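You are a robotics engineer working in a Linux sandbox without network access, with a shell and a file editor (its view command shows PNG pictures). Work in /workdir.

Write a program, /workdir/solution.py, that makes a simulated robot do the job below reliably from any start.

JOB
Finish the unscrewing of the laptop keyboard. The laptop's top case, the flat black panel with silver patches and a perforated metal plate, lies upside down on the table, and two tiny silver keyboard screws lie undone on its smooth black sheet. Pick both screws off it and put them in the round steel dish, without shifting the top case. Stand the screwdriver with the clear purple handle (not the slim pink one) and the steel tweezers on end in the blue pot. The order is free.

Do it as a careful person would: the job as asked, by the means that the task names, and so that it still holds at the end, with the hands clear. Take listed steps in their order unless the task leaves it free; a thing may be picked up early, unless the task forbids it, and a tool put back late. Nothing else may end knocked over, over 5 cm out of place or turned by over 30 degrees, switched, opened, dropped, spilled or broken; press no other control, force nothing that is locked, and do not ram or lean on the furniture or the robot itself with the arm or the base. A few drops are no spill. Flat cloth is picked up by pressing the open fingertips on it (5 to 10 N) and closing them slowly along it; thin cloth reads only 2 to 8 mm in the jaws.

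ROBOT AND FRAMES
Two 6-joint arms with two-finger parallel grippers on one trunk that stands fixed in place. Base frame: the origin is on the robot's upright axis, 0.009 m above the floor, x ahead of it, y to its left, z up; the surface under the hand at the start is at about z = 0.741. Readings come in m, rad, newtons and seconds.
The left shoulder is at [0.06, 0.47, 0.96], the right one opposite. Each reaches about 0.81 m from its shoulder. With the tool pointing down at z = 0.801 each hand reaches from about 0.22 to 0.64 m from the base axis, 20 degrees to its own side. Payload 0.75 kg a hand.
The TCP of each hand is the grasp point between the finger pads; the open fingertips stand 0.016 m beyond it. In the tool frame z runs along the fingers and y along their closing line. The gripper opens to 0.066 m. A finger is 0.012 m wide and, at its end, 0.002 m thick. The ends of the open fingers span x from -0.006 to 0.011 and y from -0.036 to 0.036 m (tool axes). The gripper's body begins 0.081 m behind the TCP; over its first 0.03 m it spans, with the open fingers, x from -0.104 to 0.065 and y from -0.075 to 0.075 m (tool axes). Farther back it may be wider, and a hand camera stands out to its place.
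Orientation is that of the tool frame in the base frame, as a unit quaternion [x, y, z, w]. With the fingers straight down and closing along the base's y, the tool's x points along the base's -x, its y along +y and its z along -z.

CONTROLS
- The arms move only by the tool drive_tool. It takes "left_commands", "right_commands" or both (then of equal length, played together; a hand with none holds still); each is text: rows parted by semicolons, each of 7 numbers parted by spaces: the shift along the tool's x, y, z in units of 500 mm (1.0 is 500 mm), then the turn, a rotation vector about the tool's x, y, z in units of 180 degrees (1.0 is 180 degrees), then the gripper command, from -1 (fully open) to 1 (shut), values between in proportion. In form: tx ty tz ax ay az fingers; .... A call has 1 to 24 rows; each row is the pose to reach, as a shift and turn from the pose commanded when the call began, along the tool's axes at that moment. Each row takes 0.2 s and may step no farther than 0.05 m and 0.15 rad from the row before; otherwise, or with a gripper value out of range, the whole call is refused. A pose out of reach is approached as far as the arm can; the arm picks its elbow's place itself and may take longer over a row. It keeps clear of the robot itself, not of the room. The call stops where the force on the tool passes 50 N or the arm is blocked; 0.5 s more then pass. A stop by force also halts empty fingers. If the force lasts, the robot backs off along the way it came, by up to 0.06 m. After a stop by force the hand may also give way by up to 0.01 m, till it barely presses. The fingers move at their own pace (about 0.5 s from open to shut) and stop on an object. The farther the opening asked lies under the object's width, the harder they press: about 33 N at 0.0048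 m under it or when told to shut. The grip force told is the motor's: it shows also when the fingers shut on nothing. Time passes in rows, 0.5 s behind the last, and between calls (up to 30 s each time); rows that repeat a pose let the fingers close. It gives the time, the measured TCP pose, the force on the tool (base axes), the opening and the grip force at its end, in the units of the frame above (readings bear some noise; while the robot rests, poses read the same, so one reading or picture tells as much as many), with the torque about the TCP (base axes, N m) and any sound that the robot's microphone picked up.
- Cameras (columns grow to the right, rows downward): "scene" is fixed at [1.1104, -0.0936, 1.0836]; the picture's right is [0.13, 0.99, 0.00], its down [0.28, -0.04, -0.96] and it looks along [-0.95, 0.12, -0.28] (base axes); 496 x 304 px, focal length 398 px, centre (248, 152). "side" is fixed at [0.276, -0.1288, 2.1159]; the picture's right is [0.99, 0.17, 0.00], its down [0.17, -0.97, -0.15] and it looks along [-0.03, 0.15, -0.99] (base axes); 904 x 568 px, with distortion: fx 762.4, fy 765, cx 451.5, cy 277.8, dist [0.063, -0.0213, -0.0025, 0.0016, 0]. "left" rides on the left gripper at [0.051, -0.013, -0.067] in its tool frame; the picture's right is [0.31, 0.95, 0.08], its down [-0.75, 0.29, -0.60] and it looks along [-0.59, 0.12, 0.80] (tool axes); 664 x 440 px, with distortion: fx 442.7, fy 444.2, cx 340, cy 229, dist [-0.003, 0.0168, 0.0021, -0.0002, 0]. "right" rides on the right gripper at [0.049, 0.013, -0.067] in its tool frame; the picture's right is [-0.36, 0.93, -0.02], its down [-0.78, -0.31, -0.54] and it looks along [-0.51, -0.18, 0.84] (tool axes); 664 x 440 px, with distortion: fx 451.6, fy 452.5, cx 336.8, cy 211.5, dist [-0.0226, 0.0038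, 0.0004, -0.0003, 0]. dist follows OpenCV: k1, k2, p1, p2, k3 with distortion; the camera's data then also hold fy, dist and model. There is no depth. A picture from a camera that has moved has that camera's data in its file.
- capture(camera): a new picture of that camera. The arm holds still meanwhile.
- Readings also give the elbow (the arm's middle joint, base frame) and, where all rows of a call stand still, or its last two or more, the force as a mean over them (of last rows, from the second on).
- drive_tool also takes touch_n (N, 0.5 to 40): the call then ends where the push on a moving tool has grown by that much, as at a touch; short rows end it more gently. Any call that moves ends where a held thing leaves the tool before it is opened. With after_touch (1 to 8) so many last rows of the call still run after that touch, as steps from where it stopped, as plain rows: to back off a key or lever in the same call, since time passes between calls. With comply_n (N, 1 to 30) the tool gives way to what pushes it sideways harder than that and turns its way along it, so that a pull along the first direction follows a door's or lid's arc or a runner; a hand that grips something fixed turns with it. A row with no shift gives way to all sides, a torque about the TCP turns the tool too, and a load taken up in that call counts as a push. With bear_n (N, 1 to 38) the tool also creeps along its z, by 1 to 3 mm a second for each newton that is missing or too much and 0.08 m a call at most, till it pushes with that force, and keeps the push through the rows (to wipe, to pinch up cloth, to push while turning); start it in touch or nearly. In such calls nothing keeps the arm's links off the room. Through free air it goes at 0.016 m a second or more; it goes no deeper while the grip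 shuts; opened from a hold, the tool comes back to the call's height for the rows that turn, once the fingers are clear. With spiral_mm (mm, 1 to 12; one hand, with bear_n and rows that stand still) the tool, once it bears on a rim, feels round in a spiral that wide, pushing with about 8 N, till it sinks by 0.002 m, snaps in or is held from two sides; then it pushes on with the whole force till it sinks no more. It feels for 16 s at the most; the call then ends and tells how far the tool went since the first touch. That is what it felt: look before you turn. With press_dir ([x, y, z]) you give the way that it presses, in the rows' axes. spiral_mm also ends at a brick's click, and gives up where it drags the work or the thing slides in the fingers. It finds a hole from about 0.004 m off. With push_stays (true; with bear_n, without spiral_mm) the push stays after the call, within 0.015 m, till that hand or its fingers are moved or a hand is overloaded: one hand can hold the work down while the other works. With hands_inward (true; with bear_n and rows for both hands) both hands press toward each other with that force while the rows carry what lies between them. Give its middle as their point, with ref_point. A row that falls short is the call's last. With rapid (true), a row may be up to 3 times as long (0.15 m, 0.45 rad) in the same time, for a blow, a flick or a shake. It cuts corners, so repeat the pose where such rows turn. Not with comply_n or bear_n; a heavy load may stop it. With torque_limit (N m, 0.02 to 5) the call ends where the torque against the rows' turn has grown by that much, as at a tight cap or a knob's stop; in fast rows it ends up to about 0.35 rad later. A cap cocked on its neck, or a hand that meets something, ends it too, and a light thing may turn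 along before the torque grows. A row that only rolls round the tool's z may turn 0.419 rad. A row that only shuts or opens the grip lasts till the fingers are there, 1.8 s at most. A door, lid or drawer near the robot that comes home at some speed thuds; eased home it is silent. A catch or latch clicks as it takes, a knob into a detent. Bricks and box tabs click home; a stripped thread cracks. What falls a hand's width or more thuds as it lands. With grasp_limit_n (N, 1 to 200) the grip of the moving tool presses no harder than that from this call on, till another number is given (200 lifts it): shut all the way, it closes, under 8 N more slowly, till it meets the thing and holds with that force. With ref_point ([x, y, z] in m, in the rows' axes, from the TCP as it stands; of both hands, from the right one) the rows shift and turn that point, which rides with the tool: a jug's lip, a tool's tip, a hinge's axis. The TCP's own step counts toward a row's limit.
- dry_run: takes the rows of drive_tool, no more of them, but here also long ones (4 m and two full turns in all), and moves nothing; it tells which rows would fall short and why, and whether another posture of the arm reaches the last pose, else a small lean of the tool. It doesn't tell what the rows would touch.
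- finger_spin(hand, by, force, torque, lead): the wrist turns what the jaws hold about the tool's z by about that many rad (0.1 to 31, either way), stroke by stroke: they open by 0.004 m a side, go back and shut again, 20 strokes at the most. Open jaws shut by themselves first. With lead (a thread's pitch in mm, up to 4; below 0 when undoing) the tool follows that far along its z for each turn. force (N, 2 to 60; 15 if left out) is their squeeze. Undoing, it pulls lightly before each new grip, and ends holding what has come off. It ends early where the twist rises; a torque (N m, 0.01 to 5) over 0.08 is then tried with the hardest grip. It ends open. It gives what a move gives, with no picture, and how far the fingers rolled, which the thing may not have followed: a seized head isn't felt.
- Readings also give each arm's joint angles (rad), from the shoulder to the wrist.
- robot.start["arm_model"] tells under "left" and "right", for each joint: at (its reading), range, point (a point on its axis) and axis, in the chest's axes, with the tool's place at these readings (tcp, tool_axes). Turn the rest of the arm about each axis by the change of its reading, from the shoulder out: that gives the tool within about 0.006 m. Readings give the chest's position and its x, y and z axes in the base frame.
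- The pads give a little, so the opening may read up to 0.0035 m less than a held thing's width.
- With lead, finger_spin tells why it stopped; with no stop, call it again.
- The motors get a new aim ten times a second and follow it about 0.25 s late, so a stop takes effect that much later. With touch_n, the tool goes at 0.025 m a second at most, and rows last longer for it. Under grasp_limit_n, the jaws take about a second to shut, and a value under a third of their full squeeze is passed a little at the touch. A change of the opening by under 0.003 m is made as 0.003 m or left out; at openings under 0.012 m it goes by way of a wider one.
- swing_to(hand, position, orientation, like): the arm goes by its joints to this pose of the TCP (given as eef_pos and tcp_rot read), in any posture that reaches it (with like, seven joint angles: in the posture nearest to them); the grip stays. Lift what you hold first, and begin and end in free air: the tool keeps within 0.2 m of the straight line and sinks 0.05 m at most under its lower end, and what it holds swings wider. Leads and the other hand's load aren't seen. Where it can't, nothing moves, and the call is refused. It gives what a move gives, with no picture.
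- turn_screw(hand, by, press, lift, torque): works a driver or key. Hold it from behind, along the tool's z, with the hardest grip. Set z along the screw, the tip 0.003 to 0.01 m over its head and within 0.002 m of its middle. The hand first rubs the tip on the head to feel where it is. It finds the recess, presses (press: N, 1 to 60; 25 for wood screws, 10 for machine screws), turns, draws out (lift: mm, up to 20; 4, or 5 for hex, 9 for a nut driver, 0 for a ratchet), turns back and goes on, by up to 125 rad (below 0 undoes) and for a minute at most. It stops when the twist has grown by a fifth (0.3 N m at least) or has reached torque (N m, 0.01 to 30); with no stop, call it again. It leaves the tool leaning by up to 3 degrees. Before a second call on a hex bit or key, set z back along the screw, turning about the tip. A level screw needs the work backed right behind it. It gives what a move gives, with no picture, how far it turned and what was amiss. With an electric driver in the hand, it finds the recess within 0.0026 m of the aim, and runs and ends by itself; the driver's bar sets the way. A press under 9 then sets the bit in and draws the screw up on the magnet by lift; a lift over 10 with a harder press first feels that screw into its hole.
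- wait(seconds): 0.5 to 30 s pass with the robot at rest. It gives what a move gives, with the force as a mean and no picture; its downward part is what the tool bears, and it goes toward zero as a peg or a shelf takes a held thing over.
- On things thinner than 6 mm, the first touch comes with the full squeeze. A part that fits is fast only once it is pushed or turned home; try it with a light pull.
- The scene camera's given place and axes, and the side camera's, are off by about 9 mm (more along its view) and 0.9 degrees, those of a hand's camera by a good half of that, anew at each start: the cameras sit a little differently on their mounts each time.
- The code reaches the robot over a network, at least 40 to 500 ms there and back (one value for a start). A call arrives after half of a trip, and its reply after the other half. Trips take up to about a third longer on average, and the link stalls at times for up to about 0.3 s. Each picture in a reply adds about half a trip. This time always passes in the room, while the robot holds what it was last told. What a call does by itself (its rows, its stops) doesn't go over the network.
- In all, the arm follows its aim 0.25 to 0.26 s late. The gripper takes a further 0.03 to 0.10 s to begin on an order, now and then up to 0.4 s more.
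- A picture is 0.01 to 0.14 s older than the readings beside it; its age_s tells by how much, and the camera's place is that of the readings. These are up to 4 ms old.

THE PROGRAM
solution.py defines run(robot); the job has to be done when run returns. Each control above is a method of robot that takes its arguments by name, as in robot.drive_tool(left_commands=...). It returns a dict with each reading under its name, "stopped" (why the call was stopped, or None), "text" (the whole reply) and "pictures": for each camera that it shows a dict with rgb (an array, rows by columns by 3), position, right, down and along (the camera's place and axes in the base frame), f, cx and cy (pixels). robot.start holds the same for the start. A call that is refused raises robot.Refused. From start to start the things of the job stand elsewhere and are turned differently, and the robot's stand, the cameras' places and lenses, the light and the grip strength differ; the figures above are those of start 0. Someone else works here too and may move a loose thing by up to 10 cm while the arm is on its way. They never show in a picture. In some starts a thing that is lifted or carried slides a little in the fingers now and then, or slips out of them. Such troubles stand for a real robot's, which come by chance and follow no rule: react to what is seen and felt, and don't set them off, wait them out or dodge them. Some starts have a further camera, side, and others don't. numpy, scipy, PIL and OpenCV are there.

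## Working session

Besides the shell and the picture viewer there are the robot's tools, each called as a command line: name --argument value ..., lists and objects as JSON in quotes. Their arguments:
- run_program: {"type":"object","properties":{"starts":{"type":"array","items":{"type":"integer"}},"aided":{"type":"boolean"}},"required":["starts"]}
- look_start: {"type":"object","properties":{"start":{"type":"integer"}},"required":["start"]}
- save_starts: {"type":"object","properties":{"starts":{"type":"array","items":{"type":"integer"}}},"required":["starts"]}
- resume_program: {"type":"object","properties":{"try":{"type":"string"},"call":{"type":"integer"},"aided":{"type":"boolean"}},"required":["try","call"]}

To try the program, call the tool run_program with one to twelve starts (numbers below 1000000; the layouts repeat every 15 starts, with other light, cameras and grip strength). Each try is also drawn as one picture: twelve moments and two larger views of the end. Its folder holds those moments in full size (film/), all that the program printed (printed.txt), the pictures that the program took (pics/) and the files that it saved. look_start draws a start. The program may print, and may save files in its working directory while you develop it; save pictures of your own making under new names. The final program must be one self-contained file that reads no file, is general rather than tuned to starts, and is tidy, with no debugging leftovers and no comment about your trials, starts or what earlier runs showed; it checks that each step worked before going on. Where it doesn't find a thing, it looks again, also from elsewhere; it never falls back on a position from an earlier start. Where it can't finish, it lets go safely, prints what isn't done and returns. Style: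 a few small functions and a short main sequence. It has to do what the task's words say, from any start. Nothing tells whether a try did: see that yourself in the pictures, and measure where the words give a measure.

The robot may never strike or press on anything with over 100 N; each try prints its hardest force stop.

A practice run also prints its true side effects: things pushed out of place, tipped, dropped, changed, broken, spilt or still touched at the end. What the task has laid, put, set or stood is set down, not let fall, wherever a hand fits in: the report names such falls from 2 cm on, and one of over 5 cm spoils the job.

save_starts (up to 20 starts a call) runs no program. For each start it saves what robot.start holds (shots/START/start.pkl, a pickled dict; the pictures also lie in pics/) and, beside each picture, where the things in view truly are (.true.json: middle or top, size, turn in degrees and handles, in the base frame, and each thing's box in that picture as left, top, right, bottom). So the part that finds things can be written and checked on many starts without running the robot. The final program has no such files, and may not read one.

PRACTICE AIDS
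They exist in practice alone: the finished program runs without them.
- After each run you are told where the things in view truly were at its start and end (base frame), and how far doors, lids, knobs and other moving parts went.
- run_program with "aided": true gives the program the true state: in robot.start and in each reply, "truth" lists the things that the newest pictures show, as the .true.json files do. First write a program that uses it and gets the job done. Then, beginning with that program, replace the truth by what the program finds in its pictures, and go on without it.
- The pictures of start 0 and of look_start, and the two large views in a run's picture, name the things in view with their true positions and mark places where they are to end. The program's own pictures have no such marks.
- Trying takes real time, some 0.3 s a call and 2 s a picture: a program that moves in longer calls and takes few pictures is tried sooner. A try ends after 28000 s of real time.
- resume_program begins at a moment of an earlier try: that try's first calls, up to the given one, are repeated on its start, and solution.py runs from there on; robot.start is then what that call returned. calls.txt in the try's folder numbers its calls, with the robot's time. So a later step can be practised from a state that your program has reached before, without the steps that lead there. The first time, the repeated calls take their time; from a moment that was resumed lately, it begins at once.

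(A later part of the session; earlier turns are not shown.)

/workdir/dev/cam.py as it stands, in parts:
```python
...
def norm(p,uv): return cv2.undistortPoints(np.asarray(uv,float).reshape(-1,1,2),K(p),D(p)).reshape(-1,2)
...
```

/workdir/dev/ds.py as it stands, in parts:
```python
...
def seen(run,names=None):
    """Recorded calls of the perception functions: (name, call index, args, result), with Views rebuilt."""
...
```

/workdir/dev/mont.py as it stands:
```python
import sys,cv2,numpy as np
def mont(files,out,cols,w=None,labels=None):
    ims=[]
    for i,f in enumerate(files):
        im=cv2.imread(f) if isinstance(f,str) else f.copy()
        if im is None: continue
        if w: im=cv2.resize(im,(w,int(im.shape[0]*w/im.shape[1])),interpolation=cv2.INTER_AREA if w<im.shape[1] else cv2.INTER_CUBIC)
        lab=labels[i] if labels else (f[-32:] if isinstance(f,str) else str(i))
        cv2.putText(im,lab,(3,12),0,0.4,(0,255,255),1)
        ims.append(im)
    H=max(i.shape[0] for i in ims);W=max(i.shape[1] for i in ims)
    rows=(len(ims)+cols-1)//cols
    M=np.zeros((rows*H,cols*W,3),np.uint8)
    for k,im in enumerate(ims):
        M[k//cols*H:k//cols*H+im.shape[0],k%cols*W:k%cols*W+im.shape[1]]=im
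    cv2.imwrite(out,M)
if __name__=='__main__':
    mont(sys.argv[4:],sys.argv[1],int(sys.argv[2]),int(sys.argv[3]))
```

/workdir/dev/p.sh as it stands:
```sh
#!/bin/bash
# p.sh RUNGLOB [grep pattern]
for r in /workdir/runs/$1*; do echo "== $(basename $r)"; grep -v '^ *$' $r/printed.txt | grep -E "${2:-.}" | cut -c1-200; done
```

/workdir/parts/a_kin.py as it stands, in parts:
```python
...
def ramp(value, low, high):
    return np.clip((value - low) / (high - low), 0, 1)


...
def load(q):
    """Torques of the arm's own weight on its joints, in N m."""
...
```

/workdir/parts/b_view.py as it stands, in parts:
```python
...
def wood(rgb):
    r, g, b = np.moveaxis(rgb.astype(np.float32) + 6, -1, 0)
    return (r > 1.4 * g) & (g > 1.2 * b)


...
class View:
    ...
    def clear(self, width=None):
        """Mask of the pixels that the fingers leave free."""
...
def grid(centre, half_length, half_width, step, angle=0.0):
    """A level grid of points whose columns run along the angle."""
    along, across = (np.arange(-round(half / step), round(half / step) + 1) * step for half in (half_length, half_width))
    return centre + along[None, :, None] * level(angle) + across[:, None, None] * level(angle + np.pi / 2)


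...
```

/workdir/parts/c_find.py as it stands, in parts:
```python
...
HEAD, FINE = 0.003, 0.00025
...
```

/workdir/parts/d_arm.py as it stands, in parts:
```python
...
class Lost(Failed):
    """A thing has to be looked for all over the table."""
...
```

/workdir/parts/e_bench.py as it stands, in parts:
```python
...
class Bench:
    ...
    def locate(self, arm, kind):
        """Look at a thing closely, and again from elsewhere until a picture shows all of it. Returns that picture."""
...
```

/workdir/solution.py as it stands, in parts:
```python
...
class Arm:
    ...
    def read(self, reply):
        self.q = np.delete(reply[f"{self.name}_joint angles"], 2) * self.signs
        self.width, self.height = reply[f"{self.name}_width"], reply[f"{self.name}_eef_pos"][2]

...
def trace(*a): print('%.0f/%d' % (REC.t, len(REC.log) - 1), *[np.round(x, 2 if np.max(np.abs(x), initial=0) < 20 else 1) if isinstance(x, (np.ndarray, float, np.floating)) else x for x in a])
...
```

View /workdir/v/m.png

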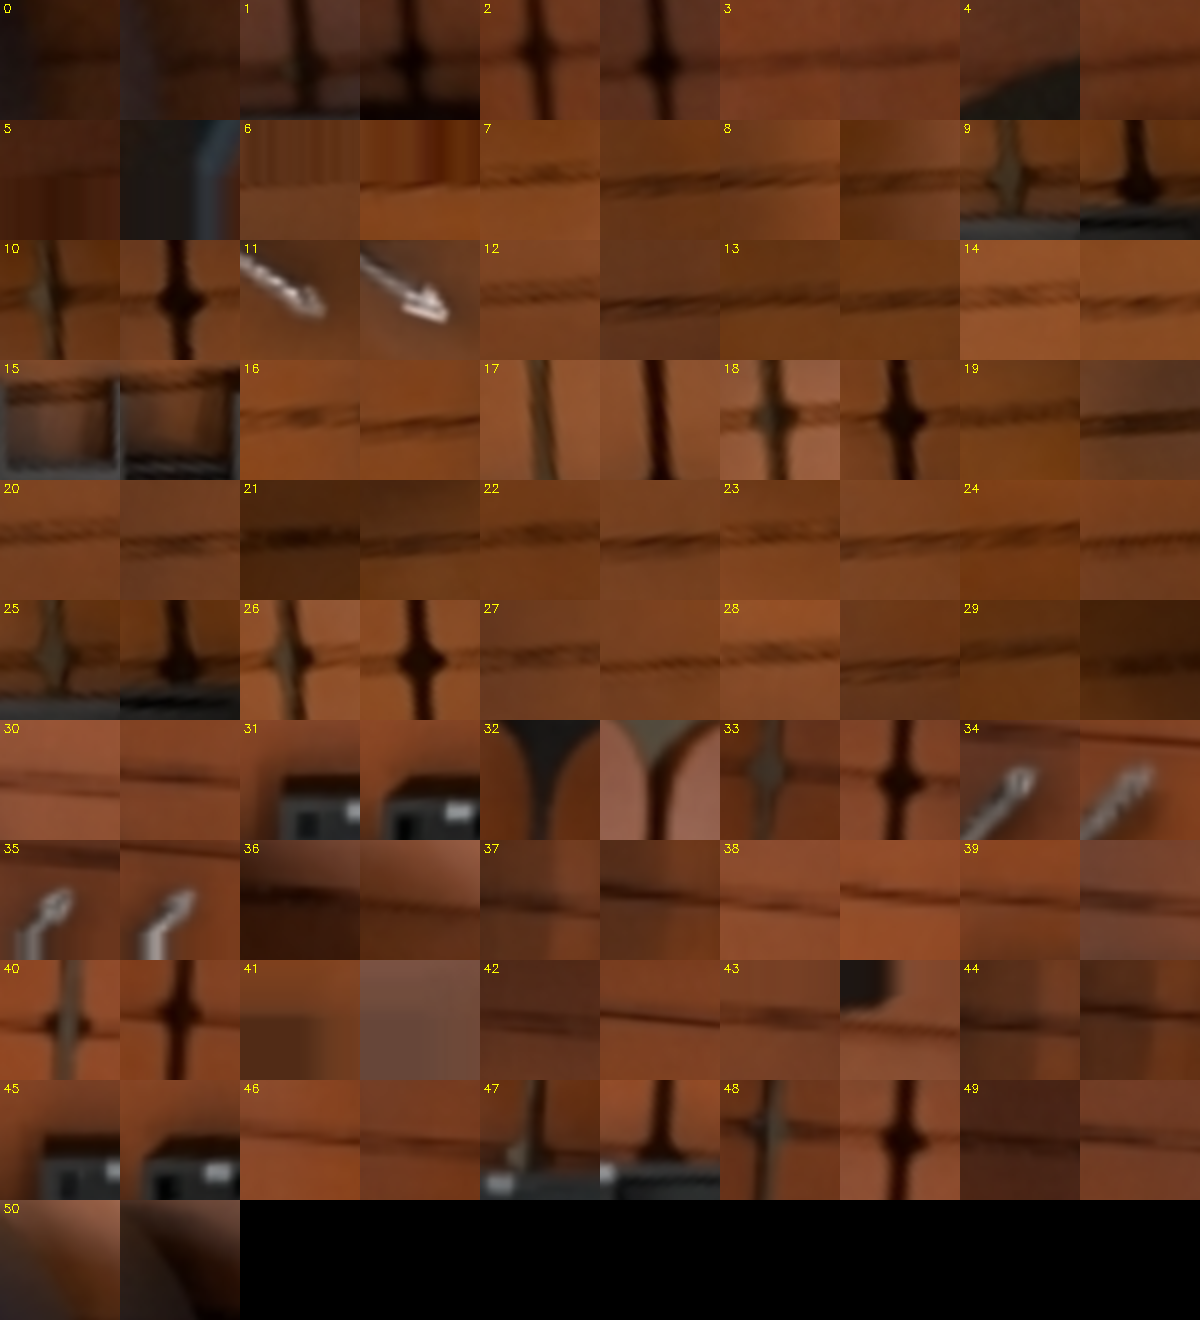

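```bash
cd /workdir && dev/p.sh 024_start6[68] 'DROPPED|specks|hover|width|END' | head -70; ls runs/024_start66 runs/024_start68; ls runs/024_start66/pics | head -8; ls runs/024_start66/pics | wc -l
```

```text
== 024_start66
77/60 specks [0, -1, 0] [] 0.0
90/69 specks [1, 0, 0] [0.76 0.74] 0.01
104/79 specks [1, 0, 0] [0.52] -0.0
104/79 hover [array([-0.9526, -0.3939,  0.    ])] <243 -737 765.0 t0> <193 -768 765.0 t0>
125/103 width 3.7
131/108 DROPPED [ 251.7 -755.1  805. ] <261 -762 765.0 t180> <193 -768 765.0 t0>
142/115 specks [0, -1, 0] [] 0.01
156/125 specks [1, 0, 0] [0.74] 0.1
166/130 specks [1, 0, 0] [0.46] -0.0
166/130 hover [array([-0.9003, -0.0442,  0.    ])] <261 -762 765.0 t180> <193 -768 765.0 t0>
182/148 width 3.7
242/199 specks [0, -1, 0] [] 0.0
245/202 specks [0, -1, 0] [] 0.0
245/202 specks [0, -1, 0] [] -0.0
249/205 specks [0, -1, 0] [] 0.0
249/205 specks [0, -1, 0] [] -0.0
249/205 specks [0, -1, 0] [] 0.0
262/214 specks [1, 0, 0] [0.75] 0.05
275/223 specks [1, 0, 0] [0.44] -0.0
275/223 hover [array([-0.5506, -0.0964,  0.    ])] <192 -767 765.0 t0>
291/240 width 3.7
305/252 DROPPED [ 386.2 -666.9  805. ] <409 -670 760.0 t180>
315/258 specks [0, -1, 0] [] 0.0
318/261 specks [0, -1, 0] [] 0.0
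318/261 specks [0, -1, 0] [] 0.0
322/264 specks [0, -1, 0] [] 0.0
322/264 specks [0, -1, 0] [] 0.0
322/264 specks [0, -1, 0] [] 0.0
337/274 specks [1, 0, 0] [] 0.08
343/277 specks [1, 0, 0] [] 0.12
350/280 specks [1, 0, 0] [] 0.09
362/287 specks [-1, 0, 1] [] 0.07
371/293 specks [-1, 0, 1] [] 0.04
382/300 specks [-1, 0, 1] [] 0.01
391/306 specks [-1, 0, 1] [] 0.05
401/312 specks [-1, 0, 1] [] 0.04
410/318 specks [-1, 0, 1] [] 0.06
420/325 specks [-1, 0, 1] [] 0.0
429/331 specks [-1, 0, 1] [] 0.01
441/339 specks [-1, 0, 1] [] 0.05
517/368 width 7.7
528/376 DROPPED [ 438.1 -899.5  844.9] <387 -913 763 y-144.0 t177 z[0.759, 0.767]>
576/406 width 7.7
617/426 END 0.09 <518 -769 814 y138.0 t108 z[0.762, 0.865]> <511 -768 801 y94.0 t0 z[0.758, 0.843]>
664/458 width 9.6
714/479 END 0.04 <506 -760 816 y-29.0 t99 z[0.757, 0.874]> <511 -767 801 y94.0 t0 z[0.758, 0.843]>
== 024_start68
107/83 specks [0, -1, 0] [] 0.0
120/92 specks [1, 0, 0] [0.73 0.57] 0.01
136/104 specks [1, 0, 0] [0.22] -0.0
136/104 hover [array([-0.7374,  0.1367,  0.    ])] <252 -154 748.0 t0> <233 -207 748.0 t0>
152/121 width 3.9
158/126 DROPPED [ 250.5 -187.7  787.9] <251 -154 748.0 t0> <252 -181 748.0 t180>
168/132 specks [0, -1, 0] [] 0.0
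181/141 specks [1, 0, 0] [0.58 0.14] 0.01
193/149 specks [1, 0, 0] [0.56] -0.0
193/149 hover [array([-1.0744, -0.3094,  0.    ])] <251 -154 748.0 t0> <252 -181 748.0 t180>
211/168 width 3.9
240/193 specks [0, -1, 0] [0.37] 0.0
240/193 END <263 10 746.0 t0> <252 -181 748.0 t180> <264 19 752 y-94.0 t0 z[0.741, 0.763]>
243/196 specks [0, -1, 0] [0.32] 0.0
257/206 specks [1, 0, 0] [0.17] 0.01
271/216 specks [1, 0, 0] [0.21] -0.0
271/216 hover [array([-0.8286, -0.355 ,  0.    ])] <252 -181 748.0 t180>
288/234 width 3.4
302/246 DROPPED [270.2 -38.  789.1] <263 10 746.0 t0> <292 -2 746.0 t180>
314/252 specks [0, -1, 0] [0.79 0.23] -0.0
351/277 width 7.6
362/286 DROPPED [503.7 -39.6 854.1] <533 -83 745 y-83.0 t90 z[0.741, 0.749]>
runs/024_start66:
calls.txt
film
film.png
pics
printed.txt
solution.py

runs/024_start68:
calls.txt
film
film.png
log.pkl
pics
printed.txt
seen.pkl
solution.py
000_left.json
000_left.png
000_right.json
000_right.png
000_scene.json
000_scene.png
000_side.json
000_side.png
190
```

```bash
cd /workdir && dev/p.sh 024_start66 | grep -v -E 'touch|line_up|specks \[0' | sed -n 15,75p | cut -c1-170; dev/p.sh 024 'specks \[-1, 0, 1\] \[0'
```

```text
142/115 locate dish [ 465.4 -597.6  756.8] 0.0 0.77 <469 -595 769 y-99.0 t0 z[0.758, 0.781]>
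146/118 case [ 202.7 -842.8  756.8] 216.5 0.39 <207 -842 762 y-144.0 t0 z[0.758, 0.767]>
152/122 case [ 201.5 -842.8  757.2] 216.5 0.37 <207 -842 762 y-144.0 t0 z[0.758, 0.767]>
156/125 case [ 202.7 -842.8  756.9] 216.5 0.47 <207 -842 762 y-144.0 t0 z[0.758, 0.767]>
156/125 specks [1, 0, 0] [0.74] 0.1
166/130 specks [1, 0, 0] [0.46] -0.0
166/130 hover [array([-0.9003, -0.0442,  0.    ])] <261 -762 765.0 t180> <193 -768 765.0 t0>
180/147 eased 0.1
180/147 at [-3.08 -0.17 -0.2 ]
182/148 width 3.7
191/155 disturbed dish 103 846 1519 <469 -595 769 y-99.0 t0 z[0.758, 0.781]>
196/160 locate dish [ 461.9 -599.1  757. ] 0.0 0.12 <469 -595 769 y-99.0 t0 z[0.758, 0.781]>
200/163 locate dish [ 464.9 -598.1  757. ] 0.0 0.28 <469 -595 769 y-99.0 t0 z[0.758, 0.781]>
204/166 locate dish [ 464.9 -598.1  757.1] 0.0 0.22 <469 -595 769 y-99.0 t0 z[0.758, 0.781]>
207/169 locate dish [ 465.9 -597.6  756.8] 0.0 0.28 <469 -595 769 y-99.0 t0 z[0.758, 0.781]>
first screw into the dish: the dish is not where it was seen
231/192 eased 0.1
242/199 locate dish [ 465.9 -597.1  756.9] 0.0 0.92 <469 -595 769 y-99.0 t0 z[0.758, 0.781]>
253/208 case [ 201.5 -844.   756.8] 216.5 0.45 <207 -842 762 y-144.0 t0 z[0.758, 0.767]>
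257/211 case [ 202.7 -842.8  756.8] 216.5 0.46 <207 -842 762 y-144.0 t0 z[0.758, 0.767]>
262/214 case [ 202.7 -842.8  756.8] 216.5 0.47 <207 -842 762 y-144.0 t0 z[0.758, 0.767]>
262/214 specks [1, 0, 0] [0.75] 0.05
275/223 specks [1, 0, 0] [0.44] -0.0
275/223 hover [array([-0.5506, -0.0964,  0.    ])] <192 -767 765.0 t0>
288/239 eased 0.1
288/239 at [ 1.1  -1.07 -0.07]
291/240 width 3.7
305/252 DROPPED [ 386.2 -666.9  805. ] <409 -670 760.0 t180>
second screw into the dish: dropped on purpose
315/258 locate dish [ 465.9 -597.6  756.8] 0.0 0.86 <469 -595 769 y-99.0 t0 z[0.758, 0.781]>
325/267 case [ 202.7 -842.8  756.5] 216.5 0.38 <207 -842 762 y-144.0 t0 z[0.758, 0.767]>
332/271 case [ 202.7 -842.8  756.5] 216.5 0.36 <207 -842 762 y-144.0 t0 z[0.758, 0.767]>
337/274 case [ 202.7 -842.8  756.4] 216.5 0.48 <207 -842 762 y-144.0 t0 z[0.758, 0.767]>
337/274 specks [1, 0, 0] [] 0.08
343/277 case [ 202.7 -842.8  756.1] 216.5 0.53 <207 -842 762 y-144.0 t0 z[0.758, 0.767]>
343/277 specks [1, 0, 0] [] 0.12
350/280 case [ 202.7 -842.8  756.2] 216.5 0.54 <207 -842 762 y-144.0 t0 z[0.758, 0.767]>
350/280 specks [1, 0, 0] [] 0.09
362/287 specks [-1, 0, 1] [] 0.07
371/293 specks [-1, 0, 1] [] 0.04
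382/300 specks [-1, 0, 1] [] 0.01
391/306 specks [-1, 0, 1] [] 0.05
401/312 specks [-1, 0, 1] [] 0.04
410/318 specks [-1, 0, 1] [] 0.06
420/325 specks [-1, 0, 1] [] 0.0
429/331 specks [-1, 0, 1] [] 0.01
441/339 specks [-1, 0, 1] [] 0.05
second screw into the dish: no loose screw is to be seen
480/342 locate pot [ 507.4 -770.1  756.4] 0.0 0.78 <511 -768 801 y94.0 t0 z[0.758, 0.843]>
485/345 locate tweezers [ 351.4 -943.1  756.4] 252.0 0.78 <356 -941 759 y-108.0 t0 z[0.758, 0.759]>
485/345 plan 0.67 right 114.5 [0. 0.] 1.0
500/352 shifted 0.07 0.91 <356 -941 759 y-108.0 t0 z[0.758, 0.759]>
515/367 at [ 0.83 -0.09  1.62]
517/368 width 7.7
528/376 DROPPED [ 438.1 -899.5  844.9] <387 -913 763 y-144.0 t177 z[0.759, 0.767]>
tweezers into the pot: dropped on purpose
540/381 locate pot [ 507.4 -770.1  756.3] 0.0 0.76 <511 -768 801 y94.0 t0 z[0.758, 0.843]>
545/384 locate tweezers [ 381.9 -915.6  756.3] 216.0 0.86 <387 -913 763 y-144.0 t177 z[0.759, 0.767]>
545/384 plan 0.8 right 114.5 [0. 0.] 1.0
558/390 shifted 0.0 0.85 <387 -913 763 y-144.0 t177 z[0.759, 0.767]>
574/405 at [-0.23  0.14  1.49]
== 024_start60
== 024_start61
== 024_start62
== 024_start63
== 024_start64
== 024_start66
== 024_start68
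== 024_start69
```

```bash
cd /workdir
grep -n capture runs/024_start66/calls.txt | awk '{print NR, $0}' | cut -c1-80 | sed -n '28,42p;52,80p'; ls runs/024_start66/pics | grep png | sed -n '30,46p' | tr '\n' ' '
```

```text
28 125:125 156.3 s capture
29 130:130 165.8 s capture
30 155:155 191.2 s capture
31 160:160 196.6 s capture
32 163:163 200.1 s capture
33 166:166 203.6 s capture
34 169:169 207.4 s capture
35 199:199 241.8 s capture
36 202:202 244.9 s capture
37 205:205 249.2 s capture
38 208:208 252.8 s capture
39 211:211 257.5 s capture
40 214:214 261.9 s capture
41 223:223 275.3 s capture
42 251:251 305.3 s capture
52 284:284 357.9 s capture
53 287:287 362.5 s capture
54 290:290 367.1 s capture
55 293:293 371.4 s capture
56 297:297 377.1 s capture
57 300:300 382.7 s capture
58 303:303 386.8 s capture
59 306:306 390.9 s capture
60 309:309 395.9 s capture
61 312:312 401.4 s capture
62 315:315 405.9 s capture
63 318:318 410.1 s capture
64 322:322 416.1 s capture
65 325:325 420.3 s capture
66 328:328 425.0 s capture
67 331:331 429.6 s capture
68 335:335 435.7 s capture
69 339:339 441.2 s capture
70 342:342 480.7 s capture
71 345:345 485.1 s capture
72 352:352 500.4 s capture
73 375:375 528.4 s capture
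74 376:376 528.8 s capture
75 381:381 540.7 s capture
76 384:384 544.9 s capture
77 390:390 558.5 s capture
78 415:415 595.7 s capture
79 417:417 598.6 s capture
80 419:419 602.2 s capture
138_right.png 143_right.png 146_right.png 152_right.png 180_scene.png 185_right.png 188_right.png 192_right.png 195_right.png 228_right.png 231_right.png 234_right.png 238_right.png 241_right.png 244_right.png 254_right.png 284_scene.png 
```

```bash
cd /workdir/runs/024_start66/pics && python3 /workdir/dev/mont.py /workdir/v/m.png 3 480 000_scene.png 180_scene.png 185_right.png 188_right.png 192_right.png 195_right.png; ls | grep png | sed -n '55,75p' | tr '\n' ' '
```

```text
315_right.png 319_right.png 323_right.png 326_right.png 329_right.png 333_right.png 337_right.png 340_right.png 343_right.png 346_right.png 350_right.png 353_right.png 356_right.png 360_right.png 363_right.png 367_right.png 370_right.png 374_right.png 378_right.png 383_right.png 386_right.png 
```

View /workdir/v/m.png

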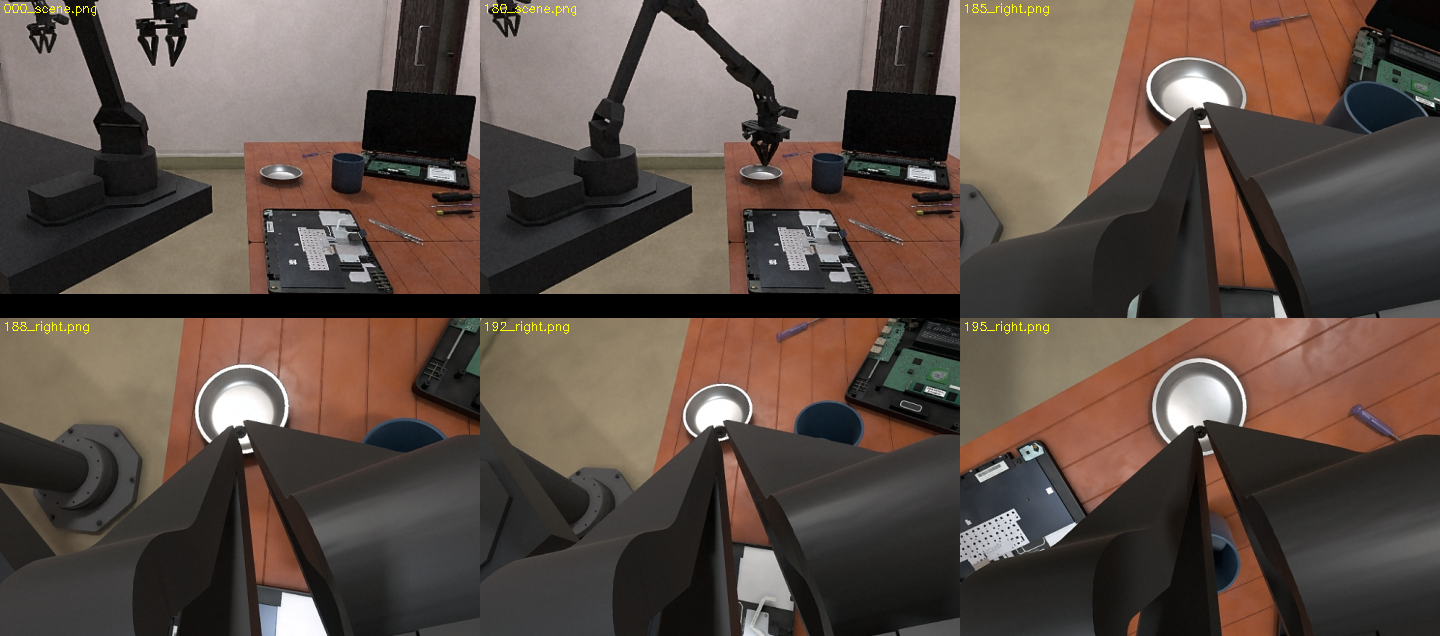

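```bash
cd /workdir/dev && cat > t31.py <<'EOF'
from ds import *
import json
d='/workdir/runs/024_start66/pics/';ims=[];lab=[]
P=np.array([.409,-.670,.760])
for f in sorted(glob.glob(d+'*_right.json')):
    n=int(os.path.basename(f)[:3])
    if n<285 or n>400: continue
    c=json.load(open(f));im=cv2.imread(f[:-4]+'png')
    l=(P-c['position'])@np.column_stack([c['right'],c['down'],c['along']]);px=l[:2]/l[2]*c['f']+[c['cx'],c['cy']]
    if 0<px[0]<664 and 0<px[1]<440:
        ims.append(cv2.resize(cv2.getRectSubPix(im,(90,90),tuple(map(float,px))),None,fx=2,fy=2,interpolation=cv2.INTER_CUBIC));lab.append(str(n))
mont(ims,'/workdir/v/m.png',7,labels=lab)
ims=[]
for run in ['023_start108','023_start109','023_start110','023_start111']:
    L,S=seen(run,['specks'])
    for n,i,a,r in S:
        if a[1].shape[0]<120:
            v=a[0][0];im=v.rgb[...,::-1].copy();m=v.clear();im[cv2.morphologyEx(m,cv2.MORPH_GRADIENT,np.ones((3,3)))>0]=(0,255,0)
            m=v.clear(.004);im[cv2.morphologyEx(m,cv2.MORPH_GRADIENT,np.ones((3,3)))>0]=(0,0,255);ims.append(im);break
mont(ims,'/workdir/v/m2.png',2,500)
EOF
python3 t31.py
```

```text
(no output)
```

View /workdir/v/m.png

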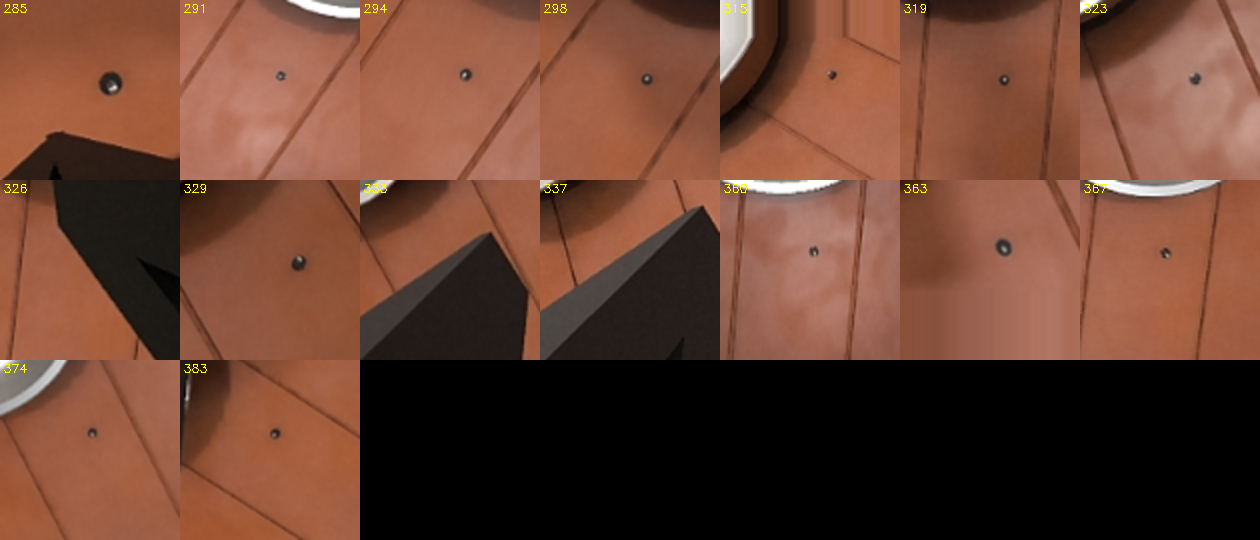

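View /workdir/v/m2.png

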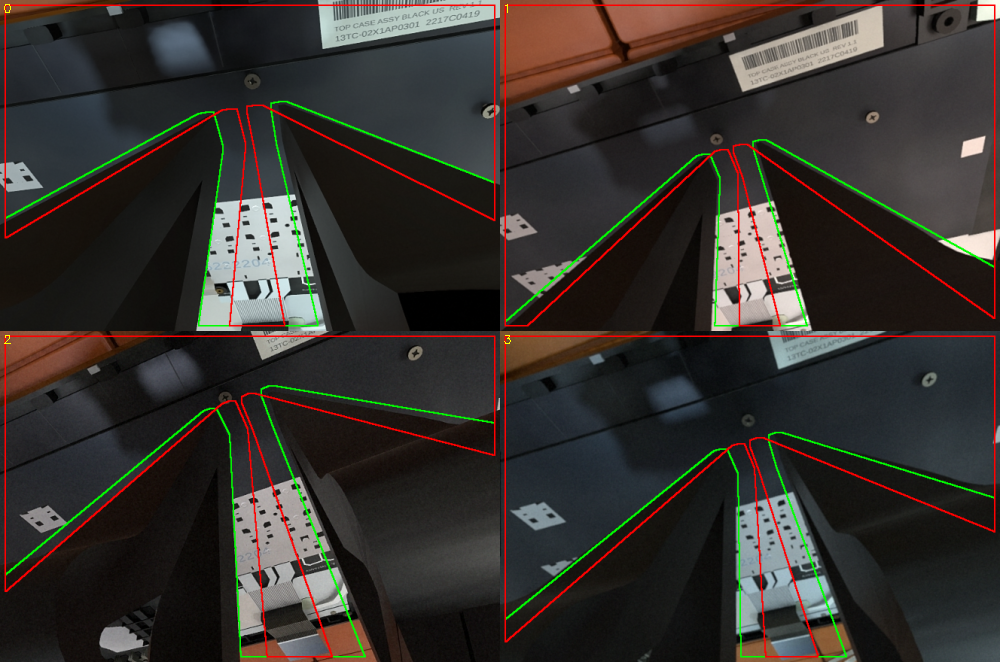

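```bash
cd /workdir && grep -h disturbed runs/0[12]*/printed.txt | awk '{print $3, $4/($5+0.001), $4, $5}' | sort -k2,2gr | awk '{c[$1]++; if (c[$1]<=8) print}  END {for (k in c) print k, c[k]}'
cd dev && cat > t32.py <<'EOF'
from ds import *
import json
RING=18
ring=np.uint8(abs(np.hypot(*np.mgrid[-RING-1:RING+2,-RING-1:RING+2])-RING)<.7);spot=np.float32(ramp(np.hypot(*np.mgrid[-10:11,-10:11]),10,5))
def parts(rgb):
    light=cv2.GaussianBlur(np.log(rgb+np.float32(15)),(0,0),1);light-=cv2.blur(light,(61,61))
    ground=cv2.filter2D(light,-1,ring/ring.sum());m=cv2.filter2D(light,-1,spot/spot.sum());m2=cv2.filter2D(light**2,-1,spot/spot.sum())
    return np.sqrt(abs(m2-2*m*ground+ground**2).mean(-1)),np.sqrt(abs(cv2.filter2D(light**2,-1,ring/ring.sum())-ground**2).mean(-1))
d='/workdir/runs/024_start66/pics/';P=np.array([.409,-.670,.760])
for f in sorted(glob.glob(d+'*_right.json')):
    n=int(os.path.basename(f)[:3])
    if n not in (291,294,298,315,319,323,329,360,363,367,374,383): continue
    c=json.load(open(f));im=cv2.imread(f[:-4]+'png')
    l=(grid(P,.03,.03,FINE)-c['position'])@np.column_stack([c['right'],c['down'],c['along']]);px=np.float32(l[...,:2]/l[...,2:]*c['f']+[c['cx'],c['cy']])
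    a,b=parts(cv2.remap(im,px,None,1));s=a-3*b;i=np.unravel_index(s.argmax(),s.shape);print(n,round(np.linalg.norm(P-c['position']),2),'dev %.3f rough %.3f'%(a[i],b[i]))
for K in (3,4,5):
  out=[]
  for f in sorted(glob.glob('sp/*.pkl')):
    for o in pickle.load(open(f,'rb')):
        if o['kind']!='table': continue
        sc=[]
        for a,b in o['ims']:
            x,y=parts(cv2.imdecode(a,1));sc.append(np.ma.array(x-K*y,mask=cv2.erode(cv2.imdecode(b,0),np.ones((9,9)))==0))
        s=np.ma.median(np.ma.stack(sc),0).filled(0)*(cv2.blur(np.float32(wood(cv2.imdecode(o['ims'][0][0],1))),(49,49))>.7)
        out.append((round(float(s.max()),3),o['run'][9:],o['i']))
  print(K,sorted(out)[::-1][:6])
EOF
python3 t32.py; for k in 3; do python3 t29.py $k 19 1 | cut -c1-330; done
```

```text
pot 0.187812 188 1001
dish 0.121749 103 846
dish 0.104706 89 850
pot 0.0657894 55 836
dish 0.0647247 20 309
dish 0.0632478 37 585
dish 0.0622775 35 562
dish 0.0616881 19 308
dish 0.059649 34 570
dish 0.0589941 61 1034
pot 0.0303687 42 1383
pot 0.0292887 21 717
pot 0.0140186 3 214
pot 0.013624 10 734
pot 0.0134048 5 373
pot 0.0129496 9 695
dish 116
pot 366
291 0.36 dev 0.418 rough 0.012
294 0.29 dev 0.484 rough 0.013
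298 0.31 dev 0.408 rough 0.013
315 0.47 dev 0.648 rough 0.057
319 0.33 dev 0.389 rough 0.014
323 0.28 dev 0.589 rough 0.022
329 0.29 dev 0.557 rough 0.014
360 0.38 dev 0.500 rough 0.023
363 0.26 dev 0.530 rough 0.027
367 0.4 dev 0.626 rough 0.032
374 0.4 dev 0.505 rough 0.012
383 0.36 dev 0.550 rough 0.016
3 [(0.144, '60', 287), (0.113, '25', 251), (0.077, '60', 788), (0.073, '60', 281), (0.051, '69', 649), (0.032, '60', 595)]
4 [(0.014, '69', 655), (0.005, '60', 595), (0.002, '69', 272), (-0.0, '69', 850), (-0.0, '69', 844), (-0.0, '69', 838)]
5 [(-0.0, '69', 850), (-0.0, '69', 844), (-0.0, '69', 838), (-0.0, '69', 831), (-0.0, '69', 825), (-0.0, '69', 819)]
dish 179 true [(0.059, '01668', 211), (0.062, '01870', 198), (0.065, '01825', 131), (0.076, '023111', 213), (0.087, '01770', 204), (0.089, '02170', 194), (0.089, '022101', 135)] 
  false [(0.066, '01825', 198, (228, 157)), (0.041, '01825', 195, (227, 163)), (0.013, '01668', 211, (265, 210)), (0.01, '01668', 151, (320, 171)), (0.01, '01764', 171, (256, 254)), (0.008, '022105', 132, (275, 89)), (0.008, '023112', 91, (246, 181))] 
  shift [0.25 0.51 1.25]
sheet 135 true [(0.153, '01678', 71), (0.153, '01755', 149), (0.215, '01773', 106), (0.225, '02468', 141), (0.232, '023112', 100), (0.233, '01855', 156), (0.236, '02187', 128)] 
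  false [(0.009, '023115', 75, (296, 1129)), (0.006, '023108', 73, (104, 588)), (0.005, '01728', 177, (81, 626)), (0.003, '023114', 162, (317, 140)), (0.003, '02460', 746, (83, 627)), (0.003, '02469', 789, (334, 289)), (0.002, '01628', 112, (85, 628))] 
  shift [0.35 0.79 1.82]
hover 89 true [(0.074, '022105', 147), (0.083, '022103', 177), (0.106, '01855', 90), (0.114, '022105', 81), (0.116, '022104', 102), (0.12, '01773', 171), (0.128, '02170', 148)] 
  false [(0.0, '01628', 118, 0), (0.0, '01628', 177, 0), (0.0, '01664', 127, 0), (0.0, '01664', 190, 0), (0.0, '01668', 102, 0), (0.0, '01668', 169, 0), (0.0, '01670', 84, 0)] 
  shift [0.35 1.06 2.02]
table 0 true [] 
  false [(0.174, '02460', 287, (295, 261)), (0.143, '01825', 251, (483, 548)), (0.093, '02460', 281, (270, 532)), (0.025, '01825', 272, (640, 594)), (0.022, '02469', 266, (283, 451)), (0.011, '02460', 299, (0, 76)), (0.011, '02469', 272, (410, 89))] 
  shift 
```

```bash
cd /workdir && grep -B3 -A6 'disturbed pot 188' runs/0[12]*/printed.txt | cut -c1-190; grep -l 'disturbed dish 89 850' runs/*/printed.txt; cd dev; python3 t29.py 2 18 1 | cut -c1-400
```

```text
runs/014_start68/printed.txt-291/216 rows [-0.76  0.24  2.07 -0.11 -0.28 -1.34] [-0.76  0.25  2.08 -0.11 -0.29 -1.33]
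runs/014_start68/printed.txt-298/221 disturbed pot 0 1001 1037 <442 26 783 y88.0 t0 z[0.741, 0.826]>
runs/014_start68/printed.txt-300/223 disturbed pot 0 1001 1037 <442 26 783 y88.0 t0 z[0.741, 0.826]>
runs/014_start68/printed.txt:303/225 disturbed pot 188 1001 1037 <453 37 783 y86.0 t0 z[0.741, 0.826]>
runs/014_start68/printed.txt-313/231 locate pot [458.4  32.7 741. ] 0.0 0.16 <453 37 783 y86.0 t0 z[0.741, 0.826]>
runs/014_start68/printed.txt-323/237 disturbed pot 0 840 1057 <453 37 783 y86.0 t0 z[0.741, 0.826]>
runs/014_start68/printed.txt-325/239 disturbed pot 4 840 1057 <454 38 783 y86.0 t0 z[0.741, 0.826]>
runs/014_start68/printed.txt-328/241 disturbed pot 55 836 1057 <461 36 783 y88.0 t0 z[0.741, 0.826]>
runs/014_start68/printed.txt-328/241 down [-1.    0.   -0.05] [ 2.18 -3.45  9.61] 9.5 <458 50 797 y-138.0 t107 z[0.745, 0.85]> <440 51 809 y-50.0 t108 z[0.743, 0.875]>
runs/014_start68/printed.txt-345/251 locate pot [464.4  33.7 740.9] 0.0 0.78 <461 36 783 y88.0 t0 z[0.741, 0.826]>
runs/013_start66/printed.txt
dish 179 true [(0.073, '01825', 131), (0.075, '01870', 198), (0.084, '023111', 213), (0.086, '01668', 211), (0.091, '022101', 135), (0.095, '022101', 138), (0.097, '01770', 204)] 
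  false [(0.105, '01825', 195, (226, 164)), (0.1, '01825', 198, (227, 158)), (0.04, '01668', 211, (263, 211)), (0.027, '01676', 179, (291, 245)), (0.026, '022106', 227, (292, 151)), (0.023, '01676', 176, (291, 248)), (0.022, '01668', 151, (320, 171))] 
  shift [0.25 0.5  1.27]
sheet 135 true [(0.234, '01678', 71), (0.242, '02468', 141), (0.25, '02460', 215), (0.258, '01755', 149), (0.269, '01773', 106), (0.27, '023112', 100), (0.271, '01773', 165)] 
  false [(0.058, '02460', 749, (44, 1136)), (0.052, '01825', 140, (384, 758)), (0.039, '01855', 156, (323, 75)), (0.032, '01773', 106, (51, 71)), (0.032, '01825', 79, (385, 756)), (0.032, '01825', 211, (385, 758)), (0.026, '023110', 180, (364, 1128))] 
  shift [0.25 0.75 1.52]
hover 89 true [(0.167, '022105', 147), (0.203, '022103', 177), (0.204, '022105', 81), (0.217, '023108', 153), (0.223, '01773', 171), (0.223, '02170', 148), (0.224, '01855', 90)] 
  false [(0.0, '01628', 118, 0), (0.0, '01628', 177, 0), (0.0, '01664', 127, 0), (0.0, '01664', 190, 0), (0.0, '01668', 102, 0), (0.0, '01668', 169, 0), (0.0, '01670', 84, 0)] 
  shift [0.25 0.72 1.35]
table 0 true [] 
  false [(0.334, '01825', 251, (482, 548)), (0.307, '02460', 287, (295, 262)), (0.292, '02460', 281, (270, 532)), (0.202, '02469', 266, (283, 451)), (0.157, '02469', 272, (105, 203)), (0.153, '02469', 278, (623, 204)), (0.15, '02460', 275, (431, 474))] 
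  shift 
```

```bash
cd /workdir/dev && cat > t33.py <<'EOF'
"""peak memory of a run's program without wrapper, replayed with lazily decoded pictures"""
import sys,pickle,cv2,numpy as np,resource,time
run=sys.argv[1]
L=pickle.load(open(f'/workdir/runs/{run}/log.pkl','rb'))
rss=lambda: resource.getrusage(0).ru_maxrss//1024
print('base',rss())
def dec(r):
    r=dict(r);r['pictures']={k:dict(p,rgb=cv2.imdecode(np.frombuffer(p['png'],np.uint8),1)) for k,p in r.get('pictures',{}).items()};return r
class Stop(BaseException): pass
class Robot:
    class Refused(Exception): pass
    def __init__(s): s.i=1;s.start=dec(L[0][2]);s.m=0
    def __getattr__(s,n):
        def f(**kw):
            if rss()>s.m+25: s.m=rss();print(s.i,s.m,end='; ')
            m,k,r=L[s.i]
            if n=='swing_to' and (m!=n or max(abs(a-b) for a,b in zip(k['position'],kw['position']))>2e-3): raise s.Refused('replayed')
            if m!=n: raise Stop((s.i,m,n))
            s.i+=1;return dec(r)
        return f
src=open(f'/workdir/runs/{run}/solution.py').read().split('# ---- development wrapper')[0]
src=''.join(l for l in src.splitlines(True) if not l.lstrip().startswith('trace(') and '# dev' not in l)
G={};exec(src,G);G['run'](Robot());print('peak',rss(),'cpu',time.process_time())
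EOF
python3 t33.py 023_start109; grep -h survey ../runs/02[23]*/printed.txt | awk '{print $3}' | tr '\n' ' '
```

```text
base 69
1 137; 2 169; 97 351; 100 384; 106 430; 19 20 28 27 25 16 26 21 19 29 33 21 26 26 24 19 Traceback (most recent call last):
  File "/workdir/dev/t33.py", line 23, in <module>
    G={};exec(src,G);G['run'](Robot());print('peak',rss(),'cpu',time.process_time())
                     ~~~~~~~~^^^^^^^^^
  File "<string>", line 1049, in run
  File "<string>", line 1032, in attempt
  File "<string>", line 1023, in trouble_with
  File "<string>", line 843, in move_screw
  File "<string>", line 817, in take_screw
  File "<string>", line 465, in snap
  File "/workdir/dev/t33.py", line 18, in f
    if m!=n: raise Stop((s.i,m,n))
             ^^^^^^^^^^^^^^^^^^^^^
Stop: (177, 'drive_tool', 'capture')
```

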